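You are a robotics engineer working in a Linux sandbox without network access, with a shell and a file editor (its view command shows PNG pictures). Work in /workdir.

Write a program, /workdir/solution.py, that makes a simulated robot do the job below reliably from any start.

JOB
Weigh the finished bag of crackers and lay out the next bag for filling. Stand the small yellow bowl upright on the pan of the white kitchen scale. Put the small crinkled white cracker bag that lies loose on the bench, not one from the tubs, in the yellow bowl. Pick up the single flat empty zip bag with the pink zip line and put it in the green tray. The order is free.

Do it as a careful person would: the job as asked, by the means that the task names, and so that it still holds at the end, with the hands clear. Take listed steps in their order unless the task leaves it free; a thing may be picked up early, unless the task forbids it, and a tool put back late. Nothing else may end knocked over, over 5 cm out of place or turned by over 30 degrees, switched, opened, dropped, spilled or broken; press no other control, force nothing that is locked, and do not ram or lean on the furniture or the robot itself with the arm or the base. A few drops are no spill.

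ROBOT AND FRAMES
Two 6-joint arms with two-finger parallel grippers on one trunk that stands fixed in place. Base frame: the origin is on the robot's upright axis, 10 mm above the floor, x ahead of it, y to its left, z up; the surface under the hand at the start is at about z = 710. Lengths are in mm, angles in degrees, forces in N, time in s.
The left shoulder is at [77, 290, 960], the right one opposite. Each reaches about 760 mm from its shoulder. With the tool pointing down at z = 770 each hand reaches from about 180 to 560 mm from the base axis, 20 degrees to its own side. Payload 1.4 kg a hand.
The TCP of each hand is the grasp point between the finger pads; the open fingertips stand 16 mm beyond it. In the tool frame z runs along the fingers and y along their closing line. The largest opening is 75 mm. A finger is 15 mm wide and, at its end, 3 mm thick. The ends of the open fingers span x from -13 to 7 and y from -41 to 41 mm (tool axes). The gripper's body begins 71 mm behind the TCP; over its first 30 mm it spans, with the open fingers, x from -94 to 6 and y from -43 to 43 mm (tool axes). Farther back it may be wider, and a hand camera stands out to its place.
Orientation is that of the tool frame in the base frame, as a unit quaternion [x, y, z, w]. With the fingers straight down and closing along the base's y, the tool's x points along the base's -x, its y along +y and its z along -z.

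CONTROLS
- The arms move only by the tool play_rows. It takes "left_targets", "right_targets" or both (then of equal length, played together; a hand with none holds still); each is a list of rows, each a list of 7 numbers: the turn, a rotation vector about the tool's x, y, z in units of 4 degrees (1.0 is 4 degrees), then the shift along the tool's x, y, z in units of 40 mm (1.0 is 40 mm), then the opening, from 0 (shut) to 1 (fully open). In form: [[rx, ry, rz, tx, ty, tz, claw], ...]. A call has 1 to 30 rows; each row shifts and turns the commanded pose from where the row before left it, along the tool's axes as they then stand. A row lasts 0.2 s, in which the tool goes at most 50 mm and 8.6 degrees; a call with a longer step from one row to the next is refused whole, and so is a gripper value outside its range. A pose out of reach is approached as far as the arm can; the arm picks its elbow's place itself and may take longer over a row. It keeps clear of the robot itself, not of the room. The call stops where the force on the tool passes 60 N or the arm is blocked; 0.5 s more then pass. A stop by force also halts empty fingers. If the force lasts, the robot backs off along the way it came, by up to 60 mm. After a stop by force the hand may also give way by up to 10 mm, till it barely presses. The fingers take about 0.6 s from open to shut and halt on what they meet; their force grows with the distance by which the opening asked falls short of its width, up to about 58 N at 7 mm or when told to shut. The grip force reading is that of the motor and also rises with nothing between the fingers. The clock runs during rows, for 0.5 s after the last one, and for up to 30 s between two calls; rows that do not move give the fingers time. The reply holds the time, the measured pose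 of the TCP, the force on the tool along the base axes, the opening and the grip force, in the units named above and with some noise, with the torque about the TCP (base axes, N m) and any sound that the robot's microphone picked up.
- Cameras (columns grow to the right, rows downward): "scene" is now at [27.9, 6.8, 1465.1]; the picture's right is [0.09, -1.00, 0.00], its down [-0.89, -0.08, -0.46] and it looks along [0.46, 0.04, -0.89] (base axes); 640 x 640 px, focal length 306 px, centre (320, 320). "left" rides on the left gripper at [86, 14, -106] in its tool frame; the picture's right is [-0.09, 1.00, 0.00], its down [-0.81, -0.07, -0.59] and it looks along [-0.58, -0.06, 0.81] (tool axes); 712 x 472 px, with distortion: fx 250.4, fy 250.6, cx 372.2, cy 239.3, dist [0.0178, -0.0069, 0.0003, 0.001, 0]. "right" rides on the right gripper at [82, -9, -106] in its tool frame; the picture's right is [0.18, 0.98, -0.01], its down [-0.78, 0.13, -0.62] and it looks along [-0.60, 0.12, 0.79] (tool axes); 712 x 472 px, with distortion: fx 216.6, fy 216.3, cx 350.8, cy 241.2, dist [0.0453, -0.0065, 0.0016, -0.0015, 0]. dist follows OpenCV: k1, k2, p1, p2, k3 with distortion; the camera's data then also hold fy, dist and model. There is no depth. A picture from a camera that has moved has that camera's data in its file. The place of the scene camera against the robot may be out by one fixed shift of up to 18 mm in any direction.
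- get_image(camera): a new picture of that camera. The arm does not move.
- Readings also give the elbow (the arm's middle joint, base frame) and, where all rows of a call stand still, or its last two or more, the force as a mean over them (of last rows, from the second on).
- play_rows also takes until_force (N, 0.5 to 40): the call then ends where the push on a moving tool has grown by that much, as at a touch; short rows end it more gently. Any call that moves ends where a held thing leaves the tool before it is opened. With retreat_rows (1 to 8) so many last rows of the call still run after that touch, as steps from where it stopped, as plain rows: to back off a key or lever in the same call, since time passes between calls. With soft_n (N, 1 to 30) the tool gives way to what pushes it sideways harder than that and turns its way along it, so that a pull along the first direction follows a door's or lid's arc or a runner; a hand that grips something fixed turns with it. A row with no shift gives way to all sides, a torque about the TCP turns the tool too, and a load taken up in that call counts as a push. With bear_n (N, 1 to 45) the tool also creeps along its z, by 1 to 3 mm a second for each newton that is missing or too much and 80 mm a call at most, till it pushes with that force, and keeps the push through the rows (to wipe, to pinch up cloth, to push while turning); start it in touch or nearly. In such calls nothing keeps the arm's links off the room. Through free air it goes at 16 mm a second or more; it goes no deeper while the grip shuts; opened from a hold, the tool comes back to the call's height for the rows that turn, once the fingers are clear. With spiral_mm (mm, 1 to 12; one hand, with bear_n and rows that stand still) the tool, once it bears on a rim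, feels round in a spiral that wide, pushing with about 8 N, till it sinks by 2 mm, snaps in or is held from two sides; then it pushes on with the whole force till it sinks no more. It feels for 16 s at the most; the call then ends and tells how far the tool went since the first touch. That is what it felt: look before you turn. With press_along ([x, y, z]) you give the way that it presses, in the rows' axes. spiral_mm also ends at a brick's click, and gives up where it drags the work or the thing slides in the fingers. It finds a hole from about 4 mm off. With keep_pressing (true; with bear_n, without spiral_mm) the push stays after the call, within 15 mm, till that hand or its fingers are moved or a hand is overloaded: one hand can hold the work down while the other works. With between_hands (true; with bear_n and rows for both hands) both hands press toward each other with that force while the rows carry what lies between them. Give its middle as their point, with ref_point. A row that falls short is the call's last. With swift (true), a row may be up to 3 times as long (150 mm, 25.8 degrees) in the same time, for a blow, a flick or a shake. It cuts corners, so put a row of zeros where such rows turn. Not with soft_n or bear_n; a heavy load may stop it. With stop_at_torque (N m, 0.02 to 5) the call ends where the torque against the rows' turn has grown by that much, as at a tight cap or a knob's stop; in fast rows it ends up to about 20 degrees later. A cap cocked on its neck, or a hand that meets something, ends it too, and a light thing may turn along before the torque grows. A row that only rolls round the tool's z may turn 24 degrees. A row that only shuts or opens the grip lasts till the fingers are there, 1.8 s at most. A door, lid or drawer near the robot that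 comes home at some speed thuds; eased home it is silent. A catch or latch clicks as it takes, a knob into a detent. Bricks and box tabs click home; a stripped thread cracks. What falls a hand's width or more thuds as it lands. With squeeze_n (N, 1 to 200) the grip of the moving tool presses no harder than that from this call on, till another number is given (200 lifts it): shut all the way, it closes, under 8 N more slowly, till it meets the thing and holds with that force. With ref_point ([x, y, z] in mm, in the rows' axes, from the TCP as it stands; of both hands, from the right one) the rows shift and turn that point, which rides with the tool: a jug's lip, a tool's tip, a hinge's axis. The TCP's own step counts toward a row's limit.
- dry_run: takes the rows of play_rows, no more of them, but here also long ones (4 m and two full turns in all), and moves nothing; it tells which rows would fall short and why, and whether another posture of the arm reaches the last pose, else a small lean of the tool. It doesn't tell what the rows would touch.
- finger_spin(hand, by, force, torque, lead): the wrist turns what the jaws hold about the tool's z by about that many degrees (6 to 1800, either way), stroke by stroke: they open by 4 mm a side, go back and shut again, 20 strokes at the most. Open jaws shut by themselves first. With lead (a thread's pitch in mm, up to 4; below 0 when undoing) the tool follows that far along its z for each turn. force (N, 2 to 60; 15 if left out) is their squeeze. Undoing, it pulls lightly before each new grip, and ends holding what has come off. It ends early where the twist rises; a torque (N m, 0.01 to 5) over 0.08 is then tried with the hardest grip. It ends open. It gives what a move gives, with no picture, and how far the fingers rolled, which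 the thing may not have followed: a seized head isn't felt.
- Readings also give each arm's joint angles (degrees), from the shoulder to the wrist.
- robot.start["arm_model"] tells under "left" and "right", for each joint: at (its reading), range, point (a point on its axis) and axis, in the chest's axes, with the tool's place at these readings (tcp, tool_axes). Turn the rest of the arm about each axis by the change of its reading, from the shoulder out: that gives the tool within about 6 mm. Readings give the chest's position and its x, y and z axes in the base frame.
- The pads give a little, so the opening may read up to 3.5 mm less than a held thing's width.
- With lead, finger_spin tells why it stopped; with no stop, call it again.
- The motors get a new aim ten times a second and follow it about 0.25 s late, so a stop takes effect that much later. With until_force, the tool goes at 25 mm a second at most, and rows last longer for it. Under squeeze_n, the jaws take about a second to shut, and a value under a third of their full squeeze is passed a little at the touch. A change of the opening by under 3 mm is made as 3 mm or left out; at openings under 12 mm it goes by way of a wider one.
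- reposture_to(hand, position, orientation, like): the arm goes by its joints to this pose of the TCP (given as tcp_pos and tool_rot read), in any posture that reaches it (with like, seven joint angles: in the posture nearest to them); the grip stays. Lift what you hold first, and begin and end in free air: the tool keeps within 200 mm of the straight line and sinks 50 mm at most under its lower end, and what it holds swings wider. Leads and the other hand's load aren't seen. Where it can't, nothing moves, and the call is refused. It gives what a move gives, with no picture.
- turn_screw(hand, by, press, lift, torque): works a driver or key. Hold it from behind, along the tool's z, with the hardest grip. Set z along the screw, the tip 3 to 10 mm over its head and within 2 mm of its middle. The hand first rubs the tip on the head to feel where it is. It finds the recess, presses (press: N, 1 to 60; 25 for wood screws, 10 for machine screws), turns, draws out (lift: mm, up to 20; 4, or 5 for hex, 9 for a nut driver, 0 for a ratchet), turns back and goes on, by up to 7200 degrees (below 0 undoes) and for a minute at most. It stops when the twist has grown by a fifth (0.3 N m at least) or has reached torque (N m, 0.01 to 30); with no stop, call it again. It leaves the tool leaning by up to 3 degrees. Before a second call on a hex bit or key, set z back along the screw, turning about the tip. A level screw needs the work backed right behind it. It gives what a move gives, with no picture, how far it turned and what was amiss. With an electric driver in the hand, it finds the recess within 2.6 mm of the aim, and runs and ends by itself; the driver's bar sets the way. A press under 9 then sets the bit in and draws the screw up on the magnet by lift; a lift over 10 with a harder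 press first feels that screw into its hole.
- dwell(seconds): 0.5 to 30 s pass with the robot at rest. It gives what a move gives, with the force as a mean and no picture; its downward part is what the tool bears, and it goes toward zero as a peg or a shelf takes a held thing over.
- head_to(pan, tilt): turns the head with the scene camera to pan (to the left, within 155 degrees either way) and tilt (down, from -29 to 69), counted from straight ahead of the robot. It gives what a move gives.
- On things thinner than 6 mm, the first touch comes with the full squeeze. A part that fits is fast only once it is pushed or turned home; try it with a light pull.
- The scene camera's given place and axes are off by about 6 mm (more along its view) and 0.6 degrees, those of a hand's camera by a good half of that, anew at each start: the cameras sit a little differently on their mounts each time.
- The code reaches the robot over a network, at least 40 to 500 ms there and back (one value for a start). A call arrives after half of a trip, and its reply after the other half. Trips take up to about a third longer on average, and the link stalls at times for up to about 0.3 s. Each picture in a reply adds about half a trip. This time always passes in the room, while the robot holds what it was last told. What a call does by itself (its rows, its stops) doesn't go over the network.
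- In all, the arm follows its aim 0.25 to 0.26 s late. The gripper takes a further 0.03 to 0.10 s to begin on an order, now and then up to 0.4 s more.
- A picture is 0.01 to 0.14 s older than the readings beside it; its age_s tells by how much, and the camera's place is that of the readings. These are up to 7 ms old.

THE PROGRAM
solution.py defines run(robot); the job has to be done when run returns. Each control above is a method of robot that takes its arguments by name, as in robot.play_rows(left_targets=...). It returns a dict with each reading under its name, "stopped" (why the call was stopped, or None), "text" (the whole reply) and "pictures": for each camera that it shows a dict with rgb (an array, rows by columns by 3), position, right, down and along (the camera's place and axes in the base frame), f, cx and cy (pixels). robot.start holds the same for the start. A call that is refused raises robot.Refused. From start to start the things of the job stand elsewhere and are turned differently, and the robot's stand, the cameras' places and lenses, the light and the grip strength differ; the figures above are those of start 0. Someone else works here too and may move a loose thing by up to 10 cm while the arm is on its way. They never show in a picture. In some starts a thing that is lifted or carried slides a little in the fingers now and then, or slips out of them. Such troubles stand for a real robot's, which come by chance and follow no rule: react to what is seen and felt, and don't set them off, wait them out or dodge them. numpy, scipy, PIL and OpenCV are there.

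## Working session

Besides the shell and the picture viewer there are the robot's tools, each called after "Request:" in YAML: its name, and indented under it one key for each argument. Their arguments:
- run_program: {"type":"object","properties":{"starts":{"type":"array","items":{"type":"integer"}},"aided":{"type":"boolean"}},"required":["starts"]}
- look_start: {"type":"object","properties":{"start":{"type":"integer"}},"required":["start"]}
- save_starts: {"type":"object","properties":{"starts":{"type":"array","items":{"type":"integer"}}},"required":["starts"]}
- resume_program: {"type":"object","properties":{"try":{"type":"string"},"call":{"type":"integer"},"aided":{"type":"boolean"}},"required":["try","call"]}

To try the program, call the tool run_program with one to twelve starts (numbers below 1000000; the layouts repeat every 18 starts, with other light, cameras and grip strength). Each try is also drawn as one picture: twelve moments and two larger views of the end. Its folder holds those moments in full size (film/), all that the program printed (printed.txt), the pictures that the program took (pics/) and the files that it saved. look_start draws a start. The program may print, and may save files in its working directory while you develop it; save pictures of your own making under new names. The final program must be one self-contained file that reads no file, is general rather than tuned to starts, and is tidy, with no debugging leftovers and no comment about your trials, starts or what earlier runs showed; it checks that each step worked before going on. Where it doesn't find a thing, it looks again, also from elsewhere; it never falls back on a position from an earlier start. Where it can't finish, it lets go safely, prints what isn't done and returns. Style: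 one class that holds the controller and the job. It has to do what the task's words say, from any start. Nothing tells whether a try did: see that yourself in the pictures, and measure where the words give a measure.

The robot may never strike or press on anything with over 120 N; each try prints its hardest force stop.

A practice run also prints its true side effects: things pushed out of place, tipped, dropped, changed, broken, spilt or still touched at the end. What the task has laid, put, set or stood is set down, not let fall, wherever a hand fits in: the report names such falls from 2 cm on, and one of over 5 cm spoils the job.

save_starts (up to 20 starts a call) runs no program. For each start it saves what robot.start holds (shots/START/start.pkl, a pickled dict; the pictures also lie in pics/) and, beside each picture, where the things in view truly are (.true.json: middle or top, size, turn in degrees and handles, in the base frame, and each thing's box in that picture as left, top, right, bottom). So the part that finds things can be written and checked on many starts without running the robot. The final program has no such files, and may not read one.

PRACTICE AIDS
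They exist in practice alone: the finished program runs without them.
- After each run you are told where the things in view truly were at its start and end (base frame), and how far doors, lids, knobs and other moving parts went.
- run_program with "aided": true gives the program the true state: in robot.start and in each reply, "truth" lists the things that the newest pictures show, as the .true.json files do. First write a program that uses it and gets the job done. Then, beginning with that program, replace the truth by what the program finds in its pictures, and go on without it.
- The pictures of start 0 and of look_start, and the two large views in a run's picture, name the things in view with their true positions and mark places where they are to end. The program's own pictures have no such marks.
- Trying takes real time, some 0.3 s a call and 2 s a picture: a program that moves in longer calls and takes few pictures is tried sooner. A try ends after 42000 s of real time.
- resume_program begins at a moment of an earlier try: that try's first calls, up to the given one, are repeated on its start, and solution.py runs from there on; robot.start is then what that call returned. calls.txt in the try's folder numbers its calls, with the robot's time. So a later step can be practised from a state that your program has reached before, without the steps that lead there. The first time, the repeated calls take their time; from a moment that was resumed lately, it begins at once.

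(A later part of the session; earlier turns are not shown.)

```bash
cd /workdir && cat src/b_see.py
```

```text
    # ---------------------------------------------------------------- geometry

    @staticmethod
    def turn(x=0.0, y=0.0, z=0.0):
        """The rotation matrix of a rotation vector given in degrees."""
        return cv2.Rodrigues(np.radians([x, y, z], dtype=float))[0]

    @staticmethod
    def degrees(rot):
        """The rotation vector of a rotation matrix, in degrees."""
        return np.degrees(Rotation.from_matrix(rot).as_rotvec())

    @staticmethod
    def beyond(ring, points):
        """How far points lie outside a rounded rectangle; negative within it."""
        length, width, radius = ring[:3]
        a = np.abs(points[..., 0]) - length / 2 + radius
        b = np.abs(points[..., 1]) - width / 2 + radius
        return np.hypot(a.clip(0), b.clip(0)) + np.maximum(a, b).clip(max=0) - radius

    @staticmethod
    def contour(ring, count=80):
        """Evenly spaced points round a rounded rectangle, anticlockwise."""
        length, width, radius, height = ring
        angle = (np.arange(4)[:, None] + np.linspace(0.001, 0.999, 16)).ravel() * np.pi / 2
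        out = np.c_[np.cos(angle), np.sin(angle)]
        path = out * radius + np.sign(out) * [length / 2 - radius, width / 2 - radius]
        path = np.r_[path, path[:1]]
        run = np.r_[0, np.linalg.norm(np.diff(path, axis=0), axis=1).cumsum()]
        at = np.linspace(0, run[-1], count, endpoint=False)
        return np.c_[np.interp(at, run, path[:, 0]), np.interp(at, run, path[:, 1]),
                     np.full(count, height)]

    # --------------------------------------------------------------------- map
    # A thing: x, y, height over the bench, two tilts, yaw, two sizes in percent.
    # A camera: the shift and the turn from its read place to its true one.

    def assume(self, name, values, spread):
        """Set the leading entries of a map item, forgetting what was known of them."""
        index = self.slot[name][:len(values)]
        self.state[index] = values
        self.cov[index, :] = self.cov[:, index] = 0
        self.cov[index, index] = np.square(spread)

    def frame(self, name):
        """The middle of a thing's foot and its axes."""
        x, y, lift, tilt_x, tilt_y, yaw = self.state[self.slot[name][:6]]
        return np.array([x, y, self.state[0] + lift]), self.turn(tilt_x, tilt_y) @ self.turn(z=yaw)

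    def placed(self, name, points):
        """Where points of a thing's shape are in the map."""
        foot, axes = self.frame(name)
        size = 1 + self.state[self.slot[name][6:]] / 100
        return foot + (points * [*size, size.mean()]) @ axes.T

    def outside(self, name, points):
        """How far points lie outside a thing's outline, seen from above."""
        foot, axes = self.frame(name)
        return self.beyond(SHAPES[name][0], (points[..., :2] - foot[:2]) @ axes[:2, :2])

    def holds(self, name):
        return self.load is not None and self.load.name == name

    def read_pose(self, hand):
        return (np.array(self.reading[f"{hand}_tcp_pos"], float),
                Rotation.from_quat(self.reading[f"{hand}_tool_rot"]).as_matrix())

    def pose(self, hand):
        """The tool's pose in the map: its reading, corrected by what its camera saw."""
        pos, rot = self.read_pose(hand)
        error = self.state[self.slot[hand]]
        return pos + error[:3], self.turn(*error[3:]) @ rot

    @staticmethod
    def gripper(gap):
        """The corners of the two wedge-shaped fingers and of their rail, in tool axes."""
        finger = np.array([(x, gap / 2 + y, z) for back, thick, z in ((-5, 3, 16), (-94, 34, -60))
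                           for x in (7, back) for y in (0, thick)], float)
        rail = np.array([(x, y, z) for z in (-58, -112) for x in (-94, -5) for y in (-50, 50)], float)
        return finger, finger * [1, -1, 1], rail

    # ---------------------------------------------------------------- pictures

    def eye(self, view):
        """A picture's camera place and axes in the map."""
        error = self.state[self.slot[view.camera]]
        turn = self.turn(*error[3:])
        return view.pivot + error[:3] + turn @ (view.place - view.pivot), turn @ view.axes

    def project(self, view, points):
        """The pixels of map points; those beside or behind the camera land far outside."""
        place, axes = self.eye(view)
        local = (points - place) @ axes
        depth = np.maximum(local[..., 2], np.hypot(local[..., 0], local[..., 1]) / 8 + 1e-6)
        x, y = local[..., 0] / depth, local[..., 1] / depth
        k1, k2, p1, p2, k3 = view.dist
        r = np.minimum(x * x + y * y, view.widest)
        gain = 1 + r * (k1 + r * (k2 + r * k3))
        bent = (x * gain + 2 * p1 * x * y + p2 * (r + 2 * x * x),
                y * gain + 2 * p2 * x * y + p1 * (r + 2 * y * y))
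        return np.stack(bent, axis=-1) * view.focal + view.centre

    def shadow(self, view, points, margin=0):
        """The pixels that a convex solid covers."""
        mask = np.zeros(view.white.shape, np.uint8)
        hull = cv2.convexHull(self.project(view, points).round().astype(np.int32))
        cv2.fillConvexPoly(mask, hull, 1)
        cv2.polylines(mask, [hull], True, 1, 2 * margin + 1)
        return mask > 0

    def silhouette(self, view, name, margin=0):
        points = np.concatenate([self.contour(ring) for ring in SHAPES[name]])
        return self.shadow(view, self.placed(name, points), margin)

    def from_above(self, view, image, height):
        """An image laid on a level plane over the bench, on the search grid."""
        plane = np.dstack([GRID, np.full(GRID.shape[:2], self.state[0] + height)])
        pixels = self.project(view, plane).astype(np.float32)
        return cv2.remap(image.astype(np.float32), pixels, None, cv2.INTER_LINEAR)

    def picture(self, camera):
        """Take a picture, sort its colours and mark what the robot itself hides."""
        shot = self.robot.get_image(camera=camera)["pictures"][camera]
        rgb = cv2.GaussianBlur(np.asarray(shot["rgb"], np.float32), (0, 0), 0.8)
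        red, green, blue = np.moveaxis(rgb, 2, 0)
        pale, bright = rgb.min(2), rgb.max(2)
        yellow = np.minimum(red, 1.3 * green) - blue
        place = pivot = np.array(shot["position"], float)
        tool = None
        if camera in SIDES:
            pivot, tool = self.read_pose(camera)
            place = place - tool @ self.mount[camera]
        focal = np.array([shot["f"], shot.get("fy", shot["f"])], float)
        centre = np.array([shot["cx"], shot["cy"]]) - 0.5
        view = SimpleNamespace(
            camera=camera, place=place, pivot=pivot, tool=tool, focal=focal, centre=centre,
            axes=np.array([shot["right"], shot["down"], shot["along"]], float).T,
            dist=shot.get("dist", np.zeros(5)), widest=1.1 * np.sum((centre / focal) ** 2),
            white=(pale > 115) & (pale > 0.68 * bright),
            dull=pale < 85,
            yellow=(yellow > 70) & (yellow > 0.4 * bright),
            green=(green > 1.1 * red) & (green > 0.9 * blue) & (bright < 170) | (bright < 50),
            pink=((red + blue) / 2 - green) / (bright + 1),
            contrast={**dict.fromkeys(SHAPES, pale), "bowl": yellow, "tray": 4 * (green - 0.7 * red)},
            shade=np.log(rgb + 15))
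        view.hidden = self.robot_shadow(view)
        return view

    def robot_shadow(self, view):
        """The pixels covered by the robot and by a bag that it holds."""
        cube = np.array(list(product((-1, 1), repeat=3)))
        solids = [PLATE[0] + cube * PLATE[1]] if view.camera == "scene" else []
        for hand in SIDES if view.camera == "scene" else [view.camera]:
            pos, rot = self.pose(hand)
            solids += [pos + part @ rot.T for part in self.gripper(self.reading[f"{hand}_finger_gap"])]
            if self.load and self.load.hand == hand and self.load.name in BAGS:
                solids.append(pos + ([0, 0, 14] + cube * [52, 46, 16]) @ rot.T)
            if view.camera == "scene":
                arm = [pos + rot @ [-44, 0, -110], pos + rot @ [-44, 0, -240],
                       self.reading[f"{hand}_elbow"], [80, 300 * SIDES[hand], 960]]
                solids += [np.r_[a + 38 * cube, b + 38 * cube] for a, b in zip(arm, arm[1:])]
                solids.append(pos + ([50, 0, -108] + cube * [55, 28, 18]) @ rot.T)
        return np.any([self.shadow(view, solid, 5) for solid in solids], axis=0)

    def calibrate(self, hand, views):
        """Find how a hand's camera truly sits, from the outline of the open fingers."""
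        z = np.arange(-45.0, 11, 4)[:, None] + [0, 0.5]
        back, thick = (np.interp(z, FINGER[:, 0], FINGER[:, k]) for k in (1, 2))
        half = self.reading[f"{hand}_finger_gap"] / 2
        lines = np.concatenate([np.stack(np.broadcast_arrays(x, side * y, z), axis=-1)
                                for side in (1, -1) for x, y in ((7.7, half + thick), (back, half))])
        offsets = np.mgrid[-11:12, -8:8.1:0.8, -12:13].reshape(3, -1).T
        score = np.zeros(len(offsets))
        for view in views:
            tangent = np.diff(self.project(view, view.pivot + lines @ view.tool.T), axis=1)[:, 0]
            normal = tangent[:, ::-1] * [-1, 1] / np.linalg.norm(tangent, axis=1)[:, None]
            pixels = self.project(view, view.pivot + (lines[:, 0] + offsets[:, None]) @ view.tool.T)
            one, other = (cv2.remap(view.shade, np.float32(pixels + side * normal), None, cv2.INTER_LINEAR)
                          for side in (-1.2, 1.2))
            score += np.sqrt(np.linalg.norm(one - other, axis=2)).mean(1)
        self.mount[hand] += offsets[score.argmax()]

    # ---------------------------------------------------------- finding things

    def stencils(self, ring):
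        """For each turn of an outline, its distance map on a patch of the grid."""
        cells = int(np.hypot(*ring[:2]) / 2 / CELL) + 6
        patch = np.stack(np.mgrid[-cells:cells + 1, -cells:cells + 1], axis=-1) * CELL
        step = 180 if ring[0] == ring[1] else 10 if ring[0] < 150 else 4
        for yaw in range(-90, 90, step):
            yield yaw, self.beyond(ring, patch @ self.turn(z=yaw)[:2, :2])

    @staticmethod
    def average(image, weights):
        """The weighted mean of an image round each of its cells."""
        kernel = (weights / max(np.abs(weights).sum(), 1e-6)).astype(np.float32)
        return cv2.filter2D(image, -1, kernel, borderType=cv2.BORDER_CONSTANT)

    def favour(self, view, name, xy, yaw):
        """How likely a place is for a thing, by where it was last seen."""
        away = np.linalg.norm(xy - self.frame(name)[0][:2], axis=-1)
        if name not in self.known or self.holds(name):
            return np.full_like(away, 0.75 * view.wide)
        length, width = SHAPES[name][0][:2]
        twist = abs((yaw - self.state[self.slot[name][5]] + 90) % 180 - 90) * (length != width)
        near = view.wide | (away < (65 if name in BAGS else 170))
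        return near * np.interp(np.hypot(away, twist), (0, 25, 55, 150, 200), (1, 0.95, 0.65, 0.6, 0.5))

    @staticmethod
    def best_place(scores, weights):
        """The best cell of a set of weighted score maps, one for each yaw."""
        yaw = max(scores, key=lambda key: (scores[key] * weights[key]).max())
        cell = np.unravel_index((scores[yaw] * weights[yaw]).argmax(), GRID.shape[:2])
        return SimpleNamespace(score=scores[yaw][cell], weight=weights[yaw][cell], xy=GRID[cell], yaw=yaw)

    def match_colour(self, ring, inner, outer):
        """Score maps for an outline filled with a colour and surrounded by another."""
        deep, wide = (18, 32) if ring[0] == ring[1] else (40, 15)
        scores = {}
        for yaw, depth in self.stencils(ring):
            inside = (depth < 0) & (depth > -deep)
            fill = self.average(inner, inside).clip(0)
            if ring[0] > 100:  # a large thing is known by half of it
                fill /= self.average(np.abs(inner), inside).clip(0.5)
            scores[yaw] = fill * self.average(outer, (depth > 4) & (depth < wide)).clip(0)
        return scores

    def evidence(self, view, colour, unseen, height, excused=False, ground=1.0):
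        """From above: what speaks for a thing's inside, and what for its surroundings."""
        inner = np.where(unseen, 0, np.where(colour, 1, np.where(excused, 0, -1)))
        outer = np.where(unseen, 0.6, np.where(colour, -1, ground))
        return self.from_above(view, inner, height), self.from_above(view, outer - 0.6, height) + 0.6

    def match_outline(self, view, name, colour, unseen):
        """Score maps for a rim that shows as an edge round a field of about one colour."""
        ring = SHAPES[name][0]
        shade = cv2.GaussianBlur(self.from_above(view, view.shade, ring[3]), (0, 0), 0.8)
        seen = cv2.erode(self.from_above(view, ~unseen, ring[3]), np.ones((7, 7)))
        slope = np.gradient(shade, axis=0) + 1j * np.gradient(shade, axis=1)
        field = (slope ** 2).sum(2)
        field = (seen * field / (np.abs(field) + 0.05 ** 2)).astype(np.complex64)
        fill = self.from_above(view, np.where(colour | unseen, 0, -1), ring[3]) + 1
        scores = {}
        for yaw, depth in self.stencils(ring):
            normal = np.gradient(depth, CELL, axis=0) + 1j * np.gradient(depth, CELL, axis=1)
            rim = np.exp(-0.5 * ((depth + 1) / 3) ** 2) * normal ** 2
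            rim /= np.abs(rim).sum()
            edge = sum(self.average(part(field).copy(), part(rim)) * np.abs(part(rim)).sum()
                       for part in (np.real, np.imag))
            scores[yaw] = edge / self.average(seen, np.abs(rim)).clip(0.5) * self.average(fill, depth < -40) ** 2
        return scores

    def pink_line(self, cells, pink):
        """How far the pinkest straight line through these cells stands out from the rest."""
        if len(cells) < 30:
            return 0.0
        best = 0.0
        for yaw in range(0, 180, 10):
            across = cells @ self.turn(z=yaw)[:2, 0]
            for shift in (0, 0.5):
                line = ((across - across.min()) / 5 + shift).astype(int)
                mean = np.bincount(line, pink - np.median(pink)) / np.bincount(line).clip(20)
                best = max(best, mean.max())
        return best

    def rest_height(self, name, xy):
        """How high over the bench a thing would lie at that place."""
        goal = GOALS.get(name)
        if goal in self.known and self.outside(goal, xy) < -20:
            return self.state[self.slot[goal][2]] + FLOORS[goal]
        return 0.0

    def settle(self, view, name, spot, height):
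        """The place and lift of a thing that was found on the plane at that height."""
        place = self.eye(view)[0] - self.state[0] * UP

        def sighted(lift):
            along = (place[2] - lift - SHAPES[name][0][3]) / (place[2] - height)
            return place[:2] + (spot.xy - place[:2]) * along

        lift, goal = 0.0, GOALS.get(name)
        if goal:
            lift = self.rest_height(name, sighted(self.state[self.slot[goal][2]] + FLOORS[goal]))
        return sighted(lift), lift

    def note(self, view, name, spot, height):
        """Enter a thing that was found on the plane at that height."""
        xy, lift = self.settle(view, name, spot, height)
        slot = self.slot[name]
        yaw = self.state[slot[5]] + (spot.yaw - self.state[slot[5]] + 90) % 180 - 90
        self.state[slot[[0, 1, 5]]] = *xy, yaw
        askew = name in self.handled and -45 < self.outside(GOALS[name], xy) < 50
        if name not in self.known or name in self.handled or abs(lift - self.state[slot[2]]) > 3:
            self.assume(name, [*xy, lift, 0, 0, yaw], [30, 30, *([6, 6, 6] if askew else [0.6, 0.3, 0.3]), 20])
            view.before[slot] = self.state[slot]
        self.known.add(name)
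        self.first_place.setdefault(name, xy)

    def spot_things(self, view):
        """Find the large things roughly; returns their names."""
        found, unseen = [], view.hidden
        for name, colour in (("bowl", view.yellow), ("tub", ~view.green),
                             ("scale", view.white), ("tray", view.green)):
            ring = SHAPES[name][0]
            height = ring[3] + self.state[self.slot[name][2]]
            scores = {}
            if name in ("bowl", "scale"):
                shaded = ~view.green & (name == "scale" and self.holds("bowl"))
                scores = self.match_colour(ring, *self.evidence(view, colour, unseen, height, shaded))
            elif view.camera == "scene" or name not in self.known:
                scores = self.match_outline(view, name, colour, unseen)
            if scores and not self.holds(name):
                spot = self.best_place(scores, {yaw: self.favour(view, name, GRID, yaw) for yaw in scores})
                view.__dict__.setdefault("spots", {})[name] = spot #DEV
                if spot.score * spot.weight > LEAST_SCORE:
                    self.note(view, name, spot, height)
                    found.append(name)
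            if name in self.known and name in ("bowl", "tub"):
                unseen = unseen | self.silhouette(view, name, 3)
        return found

    def spot_bags(self, view):
        """Find the two loose bags roughly, telling them apart by the pink zip line."""
        cover = {name: self.silhouette(view, name, 3) & (name in self.known)
                 for name in SHAPES if name not in BAGS}
        unseen = view.hidden | (cover["tub"] | cover["scale"]) & ~cover["bowl"]
        holders = cover["bowl"] | cover["tray"]
        ground = np.where(cover["bowl"] | (holders | view.green) & view.dull, 1, 0 if view.wide else 0.4)
        inner, outer = self.evidence(view, view.white, unseen, 5, holders, ground)
        white = cv2.morphologyEx(inner, cv2.MORPH_CLOSE, np.ones((5, 5))) > 0.9
        pink = self.from_above(view, view.pink, 5)
        ring, spots = SHAPES["zip bag"][0], []
        weights = {yaw: np.maximum(*(self.favour(view, name, GRID, yaw) for name in BAGS))
                   for yaw, _ in self.stencils(ring)}
        while len(spots) < 5:
            spot = self.best_place(self.match_colour(ring, inner, outer), weights)
            if spot.score * spot.weight < LEAST_SCORE / 3:
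                break
            taken = self.beyond(ring, (GRID - spot.xy) @ self.turn(z=spot.yaw)[:2, :2]) < 4
            spot.pink = self.pink_line(GRID[taken & white], pink[taken & white])
            spots.append(spot)
            inner[taken] = inner[taken].clip(max=0)
            outer[taken] = outer[taken].clip(np.interp(spot.score, (0.25, 0.4), (-1, 0.8)))
        view.bags = spots #DEV

        def merit(name, spot):
            if spot is None:
                return LEAST_SCORE
            within = any(other in self.known and self.outside(other, spot.xy) < -45 for other in FLOORS)
            if (within and name not in self.handled) or self.holds(name):
                return 0.0
            levels = (0.009, 0.026) if view.camera == "scene" else (0.025, 0.065)
            look = np.interp(spot.pink, levels, (0.45, 2.5) if name == "zip bag" else (1.0, 0.2))
            if not view.wide and name == "zip bag":
                look = max(look, 0.9)  # a finger may hide the line
            value = spot.score * look * self.favour(view, name, spot.xy, spot.yaw)
            # The bowl's floor can shine white, so a bag seen anywhere else comes first.
            return min(value, 1.2 * LEAST_SCORE) if self.outside("bowl", spot.xy) < -35 else value

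        pairs = [(a, b) for a, b in product([None, *spots], repeat=2) if a is None or a is not b]
        best = max(pairs, key=lambda pair: sum(map(merit, BAGS, pair)))
        found = {name: spot for name, spot in zip(BAGS, best) if spot}
        for name, spot in found.items():
            self.note(view, name, spot, 5)
        return list(found)

    # --------------------------------------------------------- fitting the map

    def edges(self, view, name, blocked, span):
        """Points of a thing's outline, each with the nearby image edge and its normal."""
        rings = SHAPES[name] if name == "tub" else SHAPES[name][:1]
        loops = [self.contour(ring) for ring in rings]
        points = np.concatenate(loops)
        chord = np.concatenate([np.roll(loop, -1, 0) - np.roll(loop, 1, 0) for loop in loops])
        pixels = self.project(view, self.placed(name, points))
        tangent = self.project(view, self.placed(name, points + chord / 20)) - pixels
        normal = tangent[:, ::-1] * [-1, 1] / (np.linalg.norm(tangent, axis=1)[:, None] + 1e-9)
        steps = np.arange(-span - 2.5, span + 2.6, 0.5)
        probes = pixels[:, None] + normal[:, None] * steps[:, None]
        profile = map_coordinates(view.contrast[name], probes.T[::-1], order=1, mode="nearest").T
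        drop, steps = profile[:, :-4] - profile[:, 4:], steps[2:-2]
        peak = (drop * np.exp(-0.5 * (steps / span) ** 2))[:, 3:-3].argmax(1)[:, None] + np.arange(7)
        drop = np.take_along_axis(drop, peak, 1)
        weight = (drop - drop[:, 3:4] / 2).clip(0) + 1e-6
        edge = pixels + normal * (np.average(steps[peak], 1, weight)[:, None] - BLOOM)
        good = drop[:, 3] > 15
        checks = [(blocked, at + side * normal) for at in (pixels, edge) for side in (-2, 2)]
        if name != "tray":
            checks.append((self.silhouette(view, name), pixels + 2 * normal))
        for mask, at in checks:
            good &= map_coordinates(mask.view(np.uint8), at.T[::-1], order=0, cval=1) == 0
        return points[good], edge[good], normal[good]

    def misfit(self, view, name, points, edge, normal):
        return ((self.project(view, self.placed(name, points)) - edge) * normal).sum(1)

    def fit(self, view, names):
        """A Kalman update of the map from the outlines of the things in a picture.

        Each thing gets as much slack as it is seen to have moved by, so that one that was
        pushed does not drag the others or the camera along.
        """
        slack = np.zeros(len(self.state))
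        lying = [self.slot[name][[0, 1, 5]] for name in names if not self.holds(name)]
        for index in lying:
            slack[index] = 30 ** 2
        for span in (12, 9, 6, 5, 4, 3, 3, 3):
            trust = np.linalg.inv(self.cov + np.diag(slack))
            info, pull = trust.copy(), trust @ (view.before - self.state)
            cover = {name: self.silhouette(view, name, 1) for name in self.known}
            for name in names:
                fronts = {"bowl": (), "tub": ("scale",), "tray": ("tub",)}.get(name, SHAPES)
                blocked = np.any([view.hidden] + [cover[other] for other in fronts
                                                  if other != name and other in cover], axis=0)
                found = self.edges(view, name, blocked, span / 2 + 1 if view.camera == "scene" else span)
                if len(found[0]) < 8:
                    continue
                miss = self.misfit(view, name, *found)
                slopes = np.zeros((len(miss), len(self.state)))
                for index in np.r_[0, self.slot[view.camera], self.slot[name]]:
                    self.state[index] += 0.01
                    slopes[:, index] = (self.misfit(view, name, *found) - miss) / 0.01
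                    self.state[index] -= 0.01
                noise = 0.3 + self.rough[name] * np.linalg.norm(slopes[:, self.slot[name][:3]], axis=1)
                weight = 0.2 / noise ** 2 / (1 + (miss / (noise * span / 2)) ** 2)
                info += slopes.T * weight @ slopes
                pull -= slopes.T * weight @ miss
            self.state += np.linalg.solve(info, pull)
            moved = slack * (trust @ (self.state - view.before))
            for index in lying:
                slack[index] = np.mean(moved[index] ** 2) + 0.1
        self.cov = np.linalg.inv(info)

    def drift(self, hand):
        """A hand's reading error changes with the arm's posture."""
        pos, rot = self.read_pose(hand)
        change = 1.0
        if hand in self.last_view:
            old_pos, old_rot = self.last_view[hand]
            change = np.linalg.norm(pos - old_pos) / 400 + np.linalg.norm(self.degrees(rot @ old_rot.T)) / 100
        self.last_view[hand] = pos, rot
        self.cov[self.slot[hand], self.slot[hand]] += np.clip(change, 0.02, 1) * np.repeat([6.0, 2.5], 3) ** 2

    def align(self, view):
        """Guess a hand's reading error: the one that lays the map's outlines on their colours."""
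        index, spread = self.slot[view.camera], np.repeat([9.0, 3.0], 3)
        expected = best = self.state[index]
        probes = []
        for name in ("bowl", "scale", *BAGS):
            if name in self.known and not self.holds(name):
                colour = view.yellow if name == "bowl" else view.white
                rings = self.contour(SHAPES[name][0], 32) * [[[0.8, 0.8, 1]], [[1.2, 1.2, 1]]]
                probes.append((self.placed(name, rings), np.float32(np.where(view.hidden, 0, 2 * colour - 1))))

        def match(error):
            self.state[index] = error
            score = -0.02 * np.sum(((error - expected) / spread) ** 2)
            for rings, image in probes:
                inner, outer = cv2.remap(image, np.float32(self.project(view, rings)), None, cv2.INTER_NEAREST)
                score += np.mean((inner > 0) & (outer < 0))
            return score

        for width, trials in zip((1.2, 0.6, 0.3), np.random.default_rng(0).normal(size=(3, 400, 6))):
            best = max([best, *(best + width * spread * trials)], key=match)
        self.state[index] = best

    def find_display(self, view):
        """Turn the scale's x toward the end with its display and button."""
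        strip = np.array(list(product(range(72, 96, 3), range(-64, 65, 4), [17])), float)
        shades = []
        for end in (1, -1):
            pixels = self.project(view, self.placed("scale", strip * [end, 1, 1])).T[::-1]
            free = map_coordinates((view.hidden | view.yellow).view(np.uint8), pixels, order=0, cval=1) == 0
            if free.mean() < 0.7:
                return
            shades.append(np.percentile(map_coordinates(view.contrast["scale"], pixels, order=1)[free], 15))
        if shades[1] < 0.93 * shades[0]:
            self.state[self.slot["scale"][5]] += 180

    def follow_bowl(self, view):
        """Fit how the held bowl has swung about the fingers, with the rest of the map fixed."""
        grip, cov, index = self.load, self.cov, self.slot["bowl"][:6]
        pos, rot = self.pose(grip.hand)
        worth = np.where(view.hidden, 0, view.yellow - 0.4)

        def cover(axes):
            grip.axes = axes
            self.carry_along()
            return worth[self.silhouette(view, "bowl")].sum()

        grip.axes = max([grip.axes @ self.turn(x, y) for x, y in product(range(-30, 31, 5), repeat=2)], key=cover)
        self.carry_along()
        swing = 6 * np.c_[np.radians(np.cross(np.eye(3), self.frame("bowl")[0] - pos)), np.eye(3)]
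        self.cov = 1e-4 * np.eye(len(cov))
        self.cov[np.ix_(index, index)] = swing.T @ swing + 2 * np.eye(6)
        view.before = self.state.copy()
        self.fit(view, ["bowl"])
        self.cov = cov
        foot, axes = self.frame("bowl")
        grip.offset, grip.axes = (pos - foot) @ axes, axes.T @ rot

    def carry_along(self):
        """Enter the load at the place where the hand now has it."""
        foot, axes = self.held_frame()
        angles = np.degrees([np.arcsin(-axes[1, 2]), np.arcsin(axes[0, 2]), np.arctan2(axes[1, 0], axes[0, 0])])
        self.assume(self.load.name, [*(foot - self.state[0] * UP), *angles], np.full(6, 15))

    def look(self, camera, wide=False):
        """Take a picture and bring the map up to date; view.seen names what it shows.

        Only a wide look searches the whole bench. If the camera's place turns out to have
        been well off, the picture is read again from the better one.
        """
        if camera in SIDES:
            self.drift(camera)
        if self.load:
            self.carry_along()
        view = self.picture(camera)
        view.wide = wide
        state, cov, known = self.state.copy(), self.cov, self.known
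        things = np.concatenate([self.slot[name] for name in SHAPES])
        if camera in SIDES:
            self.align(view)
        for _ in range(3):
            self.state[things], self.cov, self.known = state[things], cov.copy(), set(known)
            view.before, guess = state.copy(), self.state[self.slot[camera]]
            view.seen = self.spot_things(view) + self.spot_bags(view)
            self.fit(view, [name for name in view.seen
                            if name not in BAGS or self.state[self.slot[name][2]] < 3])
            if np.linalg.norm((self.state[self.slot[camera]] - guess) * np.repeat([1, 5], 3)) < 12:
                break
        if "scale" in view.seen and "bowl" not in self.handled:
            self.find_display(view)
        return view
```

```bash
cd /workdir && cat src/c_move.py
```

```text
    # ------------------------------------------------------------------ moving

    def tool(self, yaw, pitch=0.0, roll=0.0):
        """Fingers down, turned by yaw, leaning sideways by roll and pointing ahead by pitch."""
        return self.turn(z=yaw) @ self.turn(y=180) @ self.turn(x=roll) @ self.turn(y=-pitch)

    def rows(self, hand, poses, step):
        """The rows that take a hand from where it is through these poses of the map."""
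        pos, rot = self.read_pose(hand)
        error = self.state[self.slot[hand]]
        rows = []
        for goal_pos, goal_rot in poses:
            shift = goal_pos - error[:3] - pos
            twist = self.degrees(rot.T @ self.turn(*error[3:]).T @ goal_rot)
            count = 1 + int(max(np.linalg.norm(shift), 5 * np.linalg.norm(twist)) / step)
            for _ in range(count):
                row = [*twist / count / 4, *shift @ rot / count / 40, self.gap[hand] / FULL_GAP]
                rows.append([float(value) for value in row])
                rot = rot @ self.turn(*twist / count)
            pos = pos + shift
        return rows

    def play(self, hand, rows, **options):
        for first in range(0, len(rows), 30):
            self.reading = self.robot.play_rows(**{f"{hand}_targets": rows[first:first + 30]}, **options)
            if self.reading["stopped"]:
                raise RuntimeError(f"the {hand} hand stopped: {self.reading['stopped']}")

    def move(self, hand, pos, rot, step=30.0, within=8.0, rounds=5):
        """Go straight to a pose, and make up for the soft joints' lag till it is that near."""
        for _ in range(rounds):
            self.play(hand, self.rows(hand, [(pos, rot)], step))
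            here, axes = self.pose(hand)
            if max(np.linalg.norm(pos - here), 2 * np.linalg.norm(self.degrees(rot @ axes.T))) < within:
                return
        if np.linalg.norm(pos - here) > within + 12:
            raise RuntimeError(f"the {hand} hand does not get to its pose")

    def rise(self, hand, height, step=15.0):
        """Go straight up, if need be, to that height over the bench."""
        pos, rot = self.pose(hand)
        if pos[2] < self.state[0] + height - 8:
            self.move(hand, np.r_[pos[:2], self.state[0] + height], rot, step)

    def finger_rows(self, hand, gap, stages):
        """The rows that take the fingers to an opening while the tool stands still."""
        gaps = [*np.linspace(self.gap[hand], gap, stages + 1)[1:], gap]
        self.gap[hand] = gap
        return [[0, 0, 0, 0, 0, 0, float(each) / FULL_GAP] for each in gaps]

    def fingers(self, hand, gap, stages=1, squeeze=200):
        self.play(hand, self.finger_rows(hand, gap, stages), squeeze_n=squeeze)

    def press(self, hand, force, pos, rot, gap):
        """Bear straight down with that force; keeping it up, go to a pose and then to an opening."""
        options = {"bear_n": force, "press_along": (-rot[2]).tolist(), "squeeze_n": 200}
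        self.play(hand, self.finger_rows(hand, self.gap[hand], 13), **options)
        rows = self.rows(hand, [(np.r_[pos[:2], self.pose(hand)[0][2]], rot)], 8)
        rows += self.finger_rows(hand, self.gap[hand], 5) + self.finger_rows(hand, gap, 4)
        self.play(hand, rows, **options)

    def between(self, start, end, count):
        """Evenly spaced poses on the straight way from one pose to another."""
        twist = self.degrees(end[1] @ start[1].T)
        return [(start[0] + part * (end[0] - start[0]), self.turn(*part * twist) @ start[1])
                for part in np.arange(1, count + 1) / count]

    def route(self, hand, pos, rot, then=()):
        """The poses by which a hand gets to a pose, round the tub and the trunk, or None."""
        start, end = self.pose(hand), (pos, rot)
        middle, half = self.between(start, end, 2)[0]
        for ahead, higher in ((0, 0), (-40, 0), (50, 0), (-80, 0), (100, 20), (-120, 20), (0, 70)):
            via = (middle + [ahead, 0, higher], half)
            way = [start] + self.between(start, via, 8) + self.between(via, end, 8)
            rooms = self.room(hand, *map(np.array, zip(*way)), self.gap[hand])
            poses = [via, end] if ahead or higher else [end]
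            if all(rooms[name].min() >= min(ROOM[name][0] + 15, rooms[name][0] - 3, rooms[name][-1] - 3)
                   for name in {"tub", "trunk"} & set(rooms)) and self.reaches(hand, [*poses, *then]):
                return poses
        return None

    def travel(self, hand, pos, rot, within=8.0):
        poses = self.route(hand, pos, rot)
        if not poses:
            raise RuntimeError(f"the {hand} hand has no clear way")
        for pose in poses:
            self.move(hand, *pose, within=within)

    def park(self, hand):
        """Take a hand up and out to its side, clear of the work and of the head's view."""
        rest = np.array([270.0, 460.0 * SIDES[hand], 1000.0])
        if np.linalg.norm(self.pose(hand)[0] - rest) > 60:
            self.rise(hand, 105)
            self.travel(hand, rest, self.tool(0), within=40)
            self.state[self.slot[hand]] *= 0.7  # only part of a reading error outlasts so long a move
            self.last_view.pop(hand, None)

    # ---------------------------------------------------------------- planning

    def wrist(self, hand, pos, rot):
        """For tool poses: the wrist motor's place and way, the arm's stretch and the hand's twist."""
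        centre = pos + rot @ [-44, 0, -166]
        out = (centre - [60, 300 * SIDES[hand], 0]) * [1, 1, 0]
        out /= np.linalg.norm(out, axis=1)[:, None]
        side = np.cross(UP, out)
        motor = np.cross(rot[:, :, 2], side)
        motor /= np.linalg.norm(motor, axis=1)[:, None]
        shoulder = [60, 300 * SIDES[hand], 960] + 20 * out
        stretch = np.linalg.norm(centre + 74 * np.cross(motor, side) - shoulder, axis=1)
        twist = np.degrees(np.arccos(np.sum(-motor * rot[:, :, 0], axis=1).clip(-1, 1)))
        return centre, motor, stretch, twist

    def room(self, hand, pos, rot, gap):
        """For tool poses: the least distance from hand, wrist and camera to each thing."""
        part = np.linspace(0, 1, 12)[:, None, None]
        points = [(solid[:4] + part * (solid[4:] - solid[:4])).reshape(-1, 3) for solid in self.gripper(gap)]
        balls = np.array([(-44, 0, z, 36) for z in range(-120, -261, -20)] + [(85, 0, -108, 34)])
        local = np.concatenate(points + [balls[:, :3]])
        centre, motor = self.wrist(hand, pos, rot)[:2]
        world = np.concatenate([pos[:, None] + local @ rot.transpose(0, 2, 1), (centre + 72 * motor)[:, None]], 1)
        radius = np.r_[np.zeros(len(local) - len(balls)), balls[:, 3], 36]
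        plate = (np.abs(world - PLATE[0]) - PLATE[1]).clip(0)
        rooms = {"trunk": (np.linalg.norm(plate, axis=2) - radius).min(1)}
        rooms["bench"] = (world[..., 2] - radius)[:, radius > 0].min(1) - self.state[0]
        for name in self.known & set(ROOM):
            foot, axes = self.frame(name)
            at = (world - foot) @ axes
            low, high = sorted(SHAPES[name], key=lambda ring: ring[3])
            level = ((at[..., 2] - low[3]) / (high[3] - low[3])).clip(0, 1)
            beside = (1 - level) * self.beyond(low, at) + level * self.beyond(high, at)
            if name in ("bowl", "tray"):
                within = np.where(radius > 0, np.abs(beside), -beside) - 5
                beside = np.where(self.outside(name, pos)[:, None] < -20, within, beside)
            over = at[..., 2] - high[3]
            apart = np.hypot(beside.clip(0), over.clip(0)) + np.maximum(beside, over).clip(max=0)
            rooms[name] = (apart - radius).min(1)
        return rooms

    def strain(self, hand, name, pos, rot, gap):
        """For tool poses at a thing: a cost for tight room and reach, infinite past their limits."""
        worst = np.zeros(len(pos))
        for shift in (0, -HOVER * rot[:, :, 2], 75 * UP):
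            stretch, twist = self.wrist(hand, pos + shift, rot)[2:]
            cost = (np.maximum(stretch - 465, 230 - stretch).clip(0) / 25) ** 2 + (twist / 75) ** 4
            cost[(stretch > 508) | (twist > 108)] = np.inf
            fit = np.isfinite(cost + worst)
            for other, room in self.room(hand, (pos + shift)[fit], rot[fit], gap).items():
                if other != name and (name, other) != ("bowl", "cracker bag"):
                    least, liked = ROOM[other]
                    cost[fit] += np.where(room < least, np.inf, 8 * ((liked - room).clip(0) / (liked - least)) ** 2)
            worst = np.maximum(worst, cost)
        return worst

    def grips(self, name, slide):
        """The ways to hold a thing: a cost, and the tool's place and axes in the thing's frame."""
        if slide:
            top = max(ring[3] for ring in SHAPES[name])
            for along, across, yaw, pitch, roll in product(
                    (0, -17, 17, -33, 33), (0, -18, 18), range(0, 360, 24), (10, 26), (0, -22, 22)):
                rot = self.tool(yaw, pitch, roll)
                cost = (along / 30) ** 2 + (across / 15) ** 2 + (pitch / 30) ** 2 + abs(roll) / 30
                yield cost, [along, across, top] - rot @ [5, 0, FINGERTIP], rot
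        elif name == "cracker bag":
            for flip, skew, pitch, along in product(
                    (0, 180), (0, -8, 8, -14, 14), (0, 12, 24, 34), (0, -12, 12)):
                rot = self.tool(flip + skew, pitch)
                cost = (skew / 6) ** 2 + abs(along) / 6 + ((pitch - 10) / 16) ** 2
                yield cost, [along, 0, 2 - rot[2] @ [7, 0, FINGERTIP]], rot
        elif name == "bowl":
            for bearing, side, pitch in product(range(0, 360, 15), (1, -1), (0, 12, 24)):
                out = self.turn(z=bearing)[:, 0]
                cost = (pitch / 16) ** 2
                if "cracker bag" in self.known:
                    cost += max(8 - self.outside("cracker bag", self.placed("bowl", 42 * out)), 0) / 4
                yield cost, 60.5 * out + 36 * UP, self.tool(bearing - 90 * side, pitch, 30 * side)
        elif not self.caught(name):
            for along, across, yaw, pitch in product(
                    (0, -11, 11, -22, 22), (0, -11, 11), range(0, 360, 15), (3, 12, 20, 28)):
                rot = self.tool(yaw, pitch)
                cost = (along / 16) ** 2 + (across / 10) ** 2 + abs(yaw % 180 - 90) / 18 + ((pitch - 11) / 10) ** 2
                yield cost, [along, across, 1] - rot @ [5, 0, FINGERTIP], rot

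    def caught(self, name):
        """Whether a bag lies partly under the tray."""
        edge = self.placed(name, self.contour(SHAPES[name][0]))
        return self.outside("tray", edge).min() < -26 and self.outside("tray", edge).max() > 0

    def off_bench(self, place):
        """How far a place lies off the ground between the things, where there is sure to be bench."""
        hull = cv2.convexHull(np.float32(list(self.first_place.values())))
        return max(-cv2.pointPolygonTest(hull, place[:2].tolist(), True), 0)

    def way_out(self, name):
        """The shift that brings a thing best into the open and into easy reach."""
        foot = self.frame(name)[0]

        def ease(way):
            room = min(self.outside(other, foot + way) for other in self.known - {name})
            far = np.linalg.norm((foot + way)[:2] - BOTH_REACH)
            return min(room, 90) - far / 4 - 3 * self.off_bench(foot + way)

        return max((SLIDE * self.turn(z=bearing)[:, 0] for bearing in range(0, 360, 15)), key=ease)

    def pan(self):
        return self.placed("scale", np.array([-PAN_OFFSET, 0, FLOORS["scale"]]))

    def endings(self, name):
        """The ways that a thing may come to lie at its goal: costs, feet, axes and the hand's lean."""
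        if name == "bowl":
            feet = [(0, self.pan())]
        elif name == "cracker bag":
            feet = [(0, self.placed("bowl", FLOORS["bowl"] * UP))]
        else:
            spots = np.array(list(product((0, -50, 50, -95, 95), (0, -48, 48), [FLOORS["tray"] + 7])))
            feet = [(np.sum((spot[:2] / [70, 40]) ** 2) + self.off_bench(foot) / 15, foot)
                    for spot, foot in zip(spots, self.placed("tray", spots))]
        leans = [0] if name == "bowl" else [0, -12, 12] if name == "cracker bag" else [0, -10, 10, -20]
        ways = [(cost + abs(lean) / 8, foot + abs(lean) / 4 * UP, self.turn(z=yaw), self.turn(y=lean))
                for (cost, foot), lean, yaw in product(feet, leans, range(0, 360, 15))]
        return tuple(map(np.array, zip(*ways)))

    def puts(self, grip, rot, endings):
        """The tool poses that set a gripped thing down, with their costs, coming from rot."""
        cost, feet, axes, leans = endings
        pos, rots = feet + axes @ grip.offset, axes @ grip.axes @ leans
        swing = np.linalg.norm(self.degrees(rots @ rot.T), axis=1)
        pos, rots, cost = (array[swing < 150] for array in (pos, rots, cost + (swing / 70) ** 2))
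        return cost + self.strain(grip.hand, grip.name, pos, rots, DROP_GAP[grip.name]), pos, rots

    def reaches(self, hand, poses):
        """Whether the robot itself says that the hand can go through these poses."""
        try:
            reply = self.robot.dry_run(**{f"{hand}_targets": self.rows(hand, poses, 120)})
        except self.robot.Refused:
            return False
        return "fall short" not in reply["text"]

    def plans(self, name, hand, slide, bound):
        """The grips by which a hand can take a thing and bring it away, at less than that cost."""
        ways = [way for way in self.grips(name, slide) if way[0] < bound]
        if not ways:
            return
        cost, offsets, turns = map(np.array, zip(*ways))
        foot, axes = self.frame(name)
        pos, rots, endings = foot + offsets @ axes.T, axes @ turns, self.endings(name)
        gap = 0.0 if slide else TAKE_GAP[name]
        swing = np.linalg.norm(self.degrees(rots @ self.pose(hand)[1].T), axis=1)
        cost += self.strain(hand, name, pos, rots, gap) + swing.clip(max=30) / 30
        if slide:
            cost += self.strain(hand, name, pos + self.way_out(name), rots, gap)
        for old in self.tried:
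            if (old.name, old.hand, old.slide) == (name, hand, slide):
                cost += np.linalg.norm(self.degrees(turns @ old.axes.T), axis=1) < 20
        for k in np.argsort(cost)[:25 if name == "zip bag" else None]:
            if not cost[k] < bound:
                break
            grip = SimpleNamespace(hand=hand, name=name, offset=offsets[k], axes=turns[k], gap=gap,
                                   slide=slide, awkward=cost[k] > 6)
            grip.cost = cost[k] + (0 if slide else self.puts(grip, rots[k], endings)[0].min())
            if grip.cost < bound:
                bound = min(bound, grip.cost + 1.5)
                yield grip

    def best_grip(self, name, hands, slide):
        """The cheapest grip to which one of these hands has a way, or None."""
        found = []
        for hand in hands:
            found += self.plans(name, hand, slide, min((grip.cost + 1.5 for grip in found), default=np.inf))
        for grip in sorted(found, key=lambda grip: grip.cost)[:25]:
            pos, rot = self.grip_pose(grip)
            if self.route(grip.hand, pos - HOVER * rot[:, 2], rot, then=[(pos, rot)]):
                return grip
        return None

    def plan(self, name, hands):
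        """How to take hold of a thing. A bag that lies awkwardly is slid into the open first.

        The cracker bag waits with that till the bowl has had its turn, as the trouble may lie there.
        """
        grip = self.best_grip(name, hands, slide=False)
        awkward = {"zip bag": not grip or grip.awkward and name not in self.slid,
                   "cracker bag": not grip and "bowl" in self.handled}
        if awkward.get(name):
            grip = self.best_grip(name, hands, slide=True) or grip
        if not grip:
            raise RuntimeError(f"no hand has a clear way to take the {name} to the {GOALS[name]}")
        return grip

    def grip_pose(self, grip):
        foot, axes = self.frame(grip.name)
        return foot + axes @ grip.offset, axes @ grip.axes

    def cramped(self, grip):
        """Whether a grip has no room any more, where the thing lies now."""
        pos, rot = self.grip_pose(grip)
        return np.isinf(self.strain(grip.hand, grip.name, pos[None], rot[None], grip.gap)[0])

    def held_frame(self):
        pos, rot = self.pose(self.load.hand)
        axes = rot @ self.load.axes.T
        return pos - axes @ self.load.offset, axes
```

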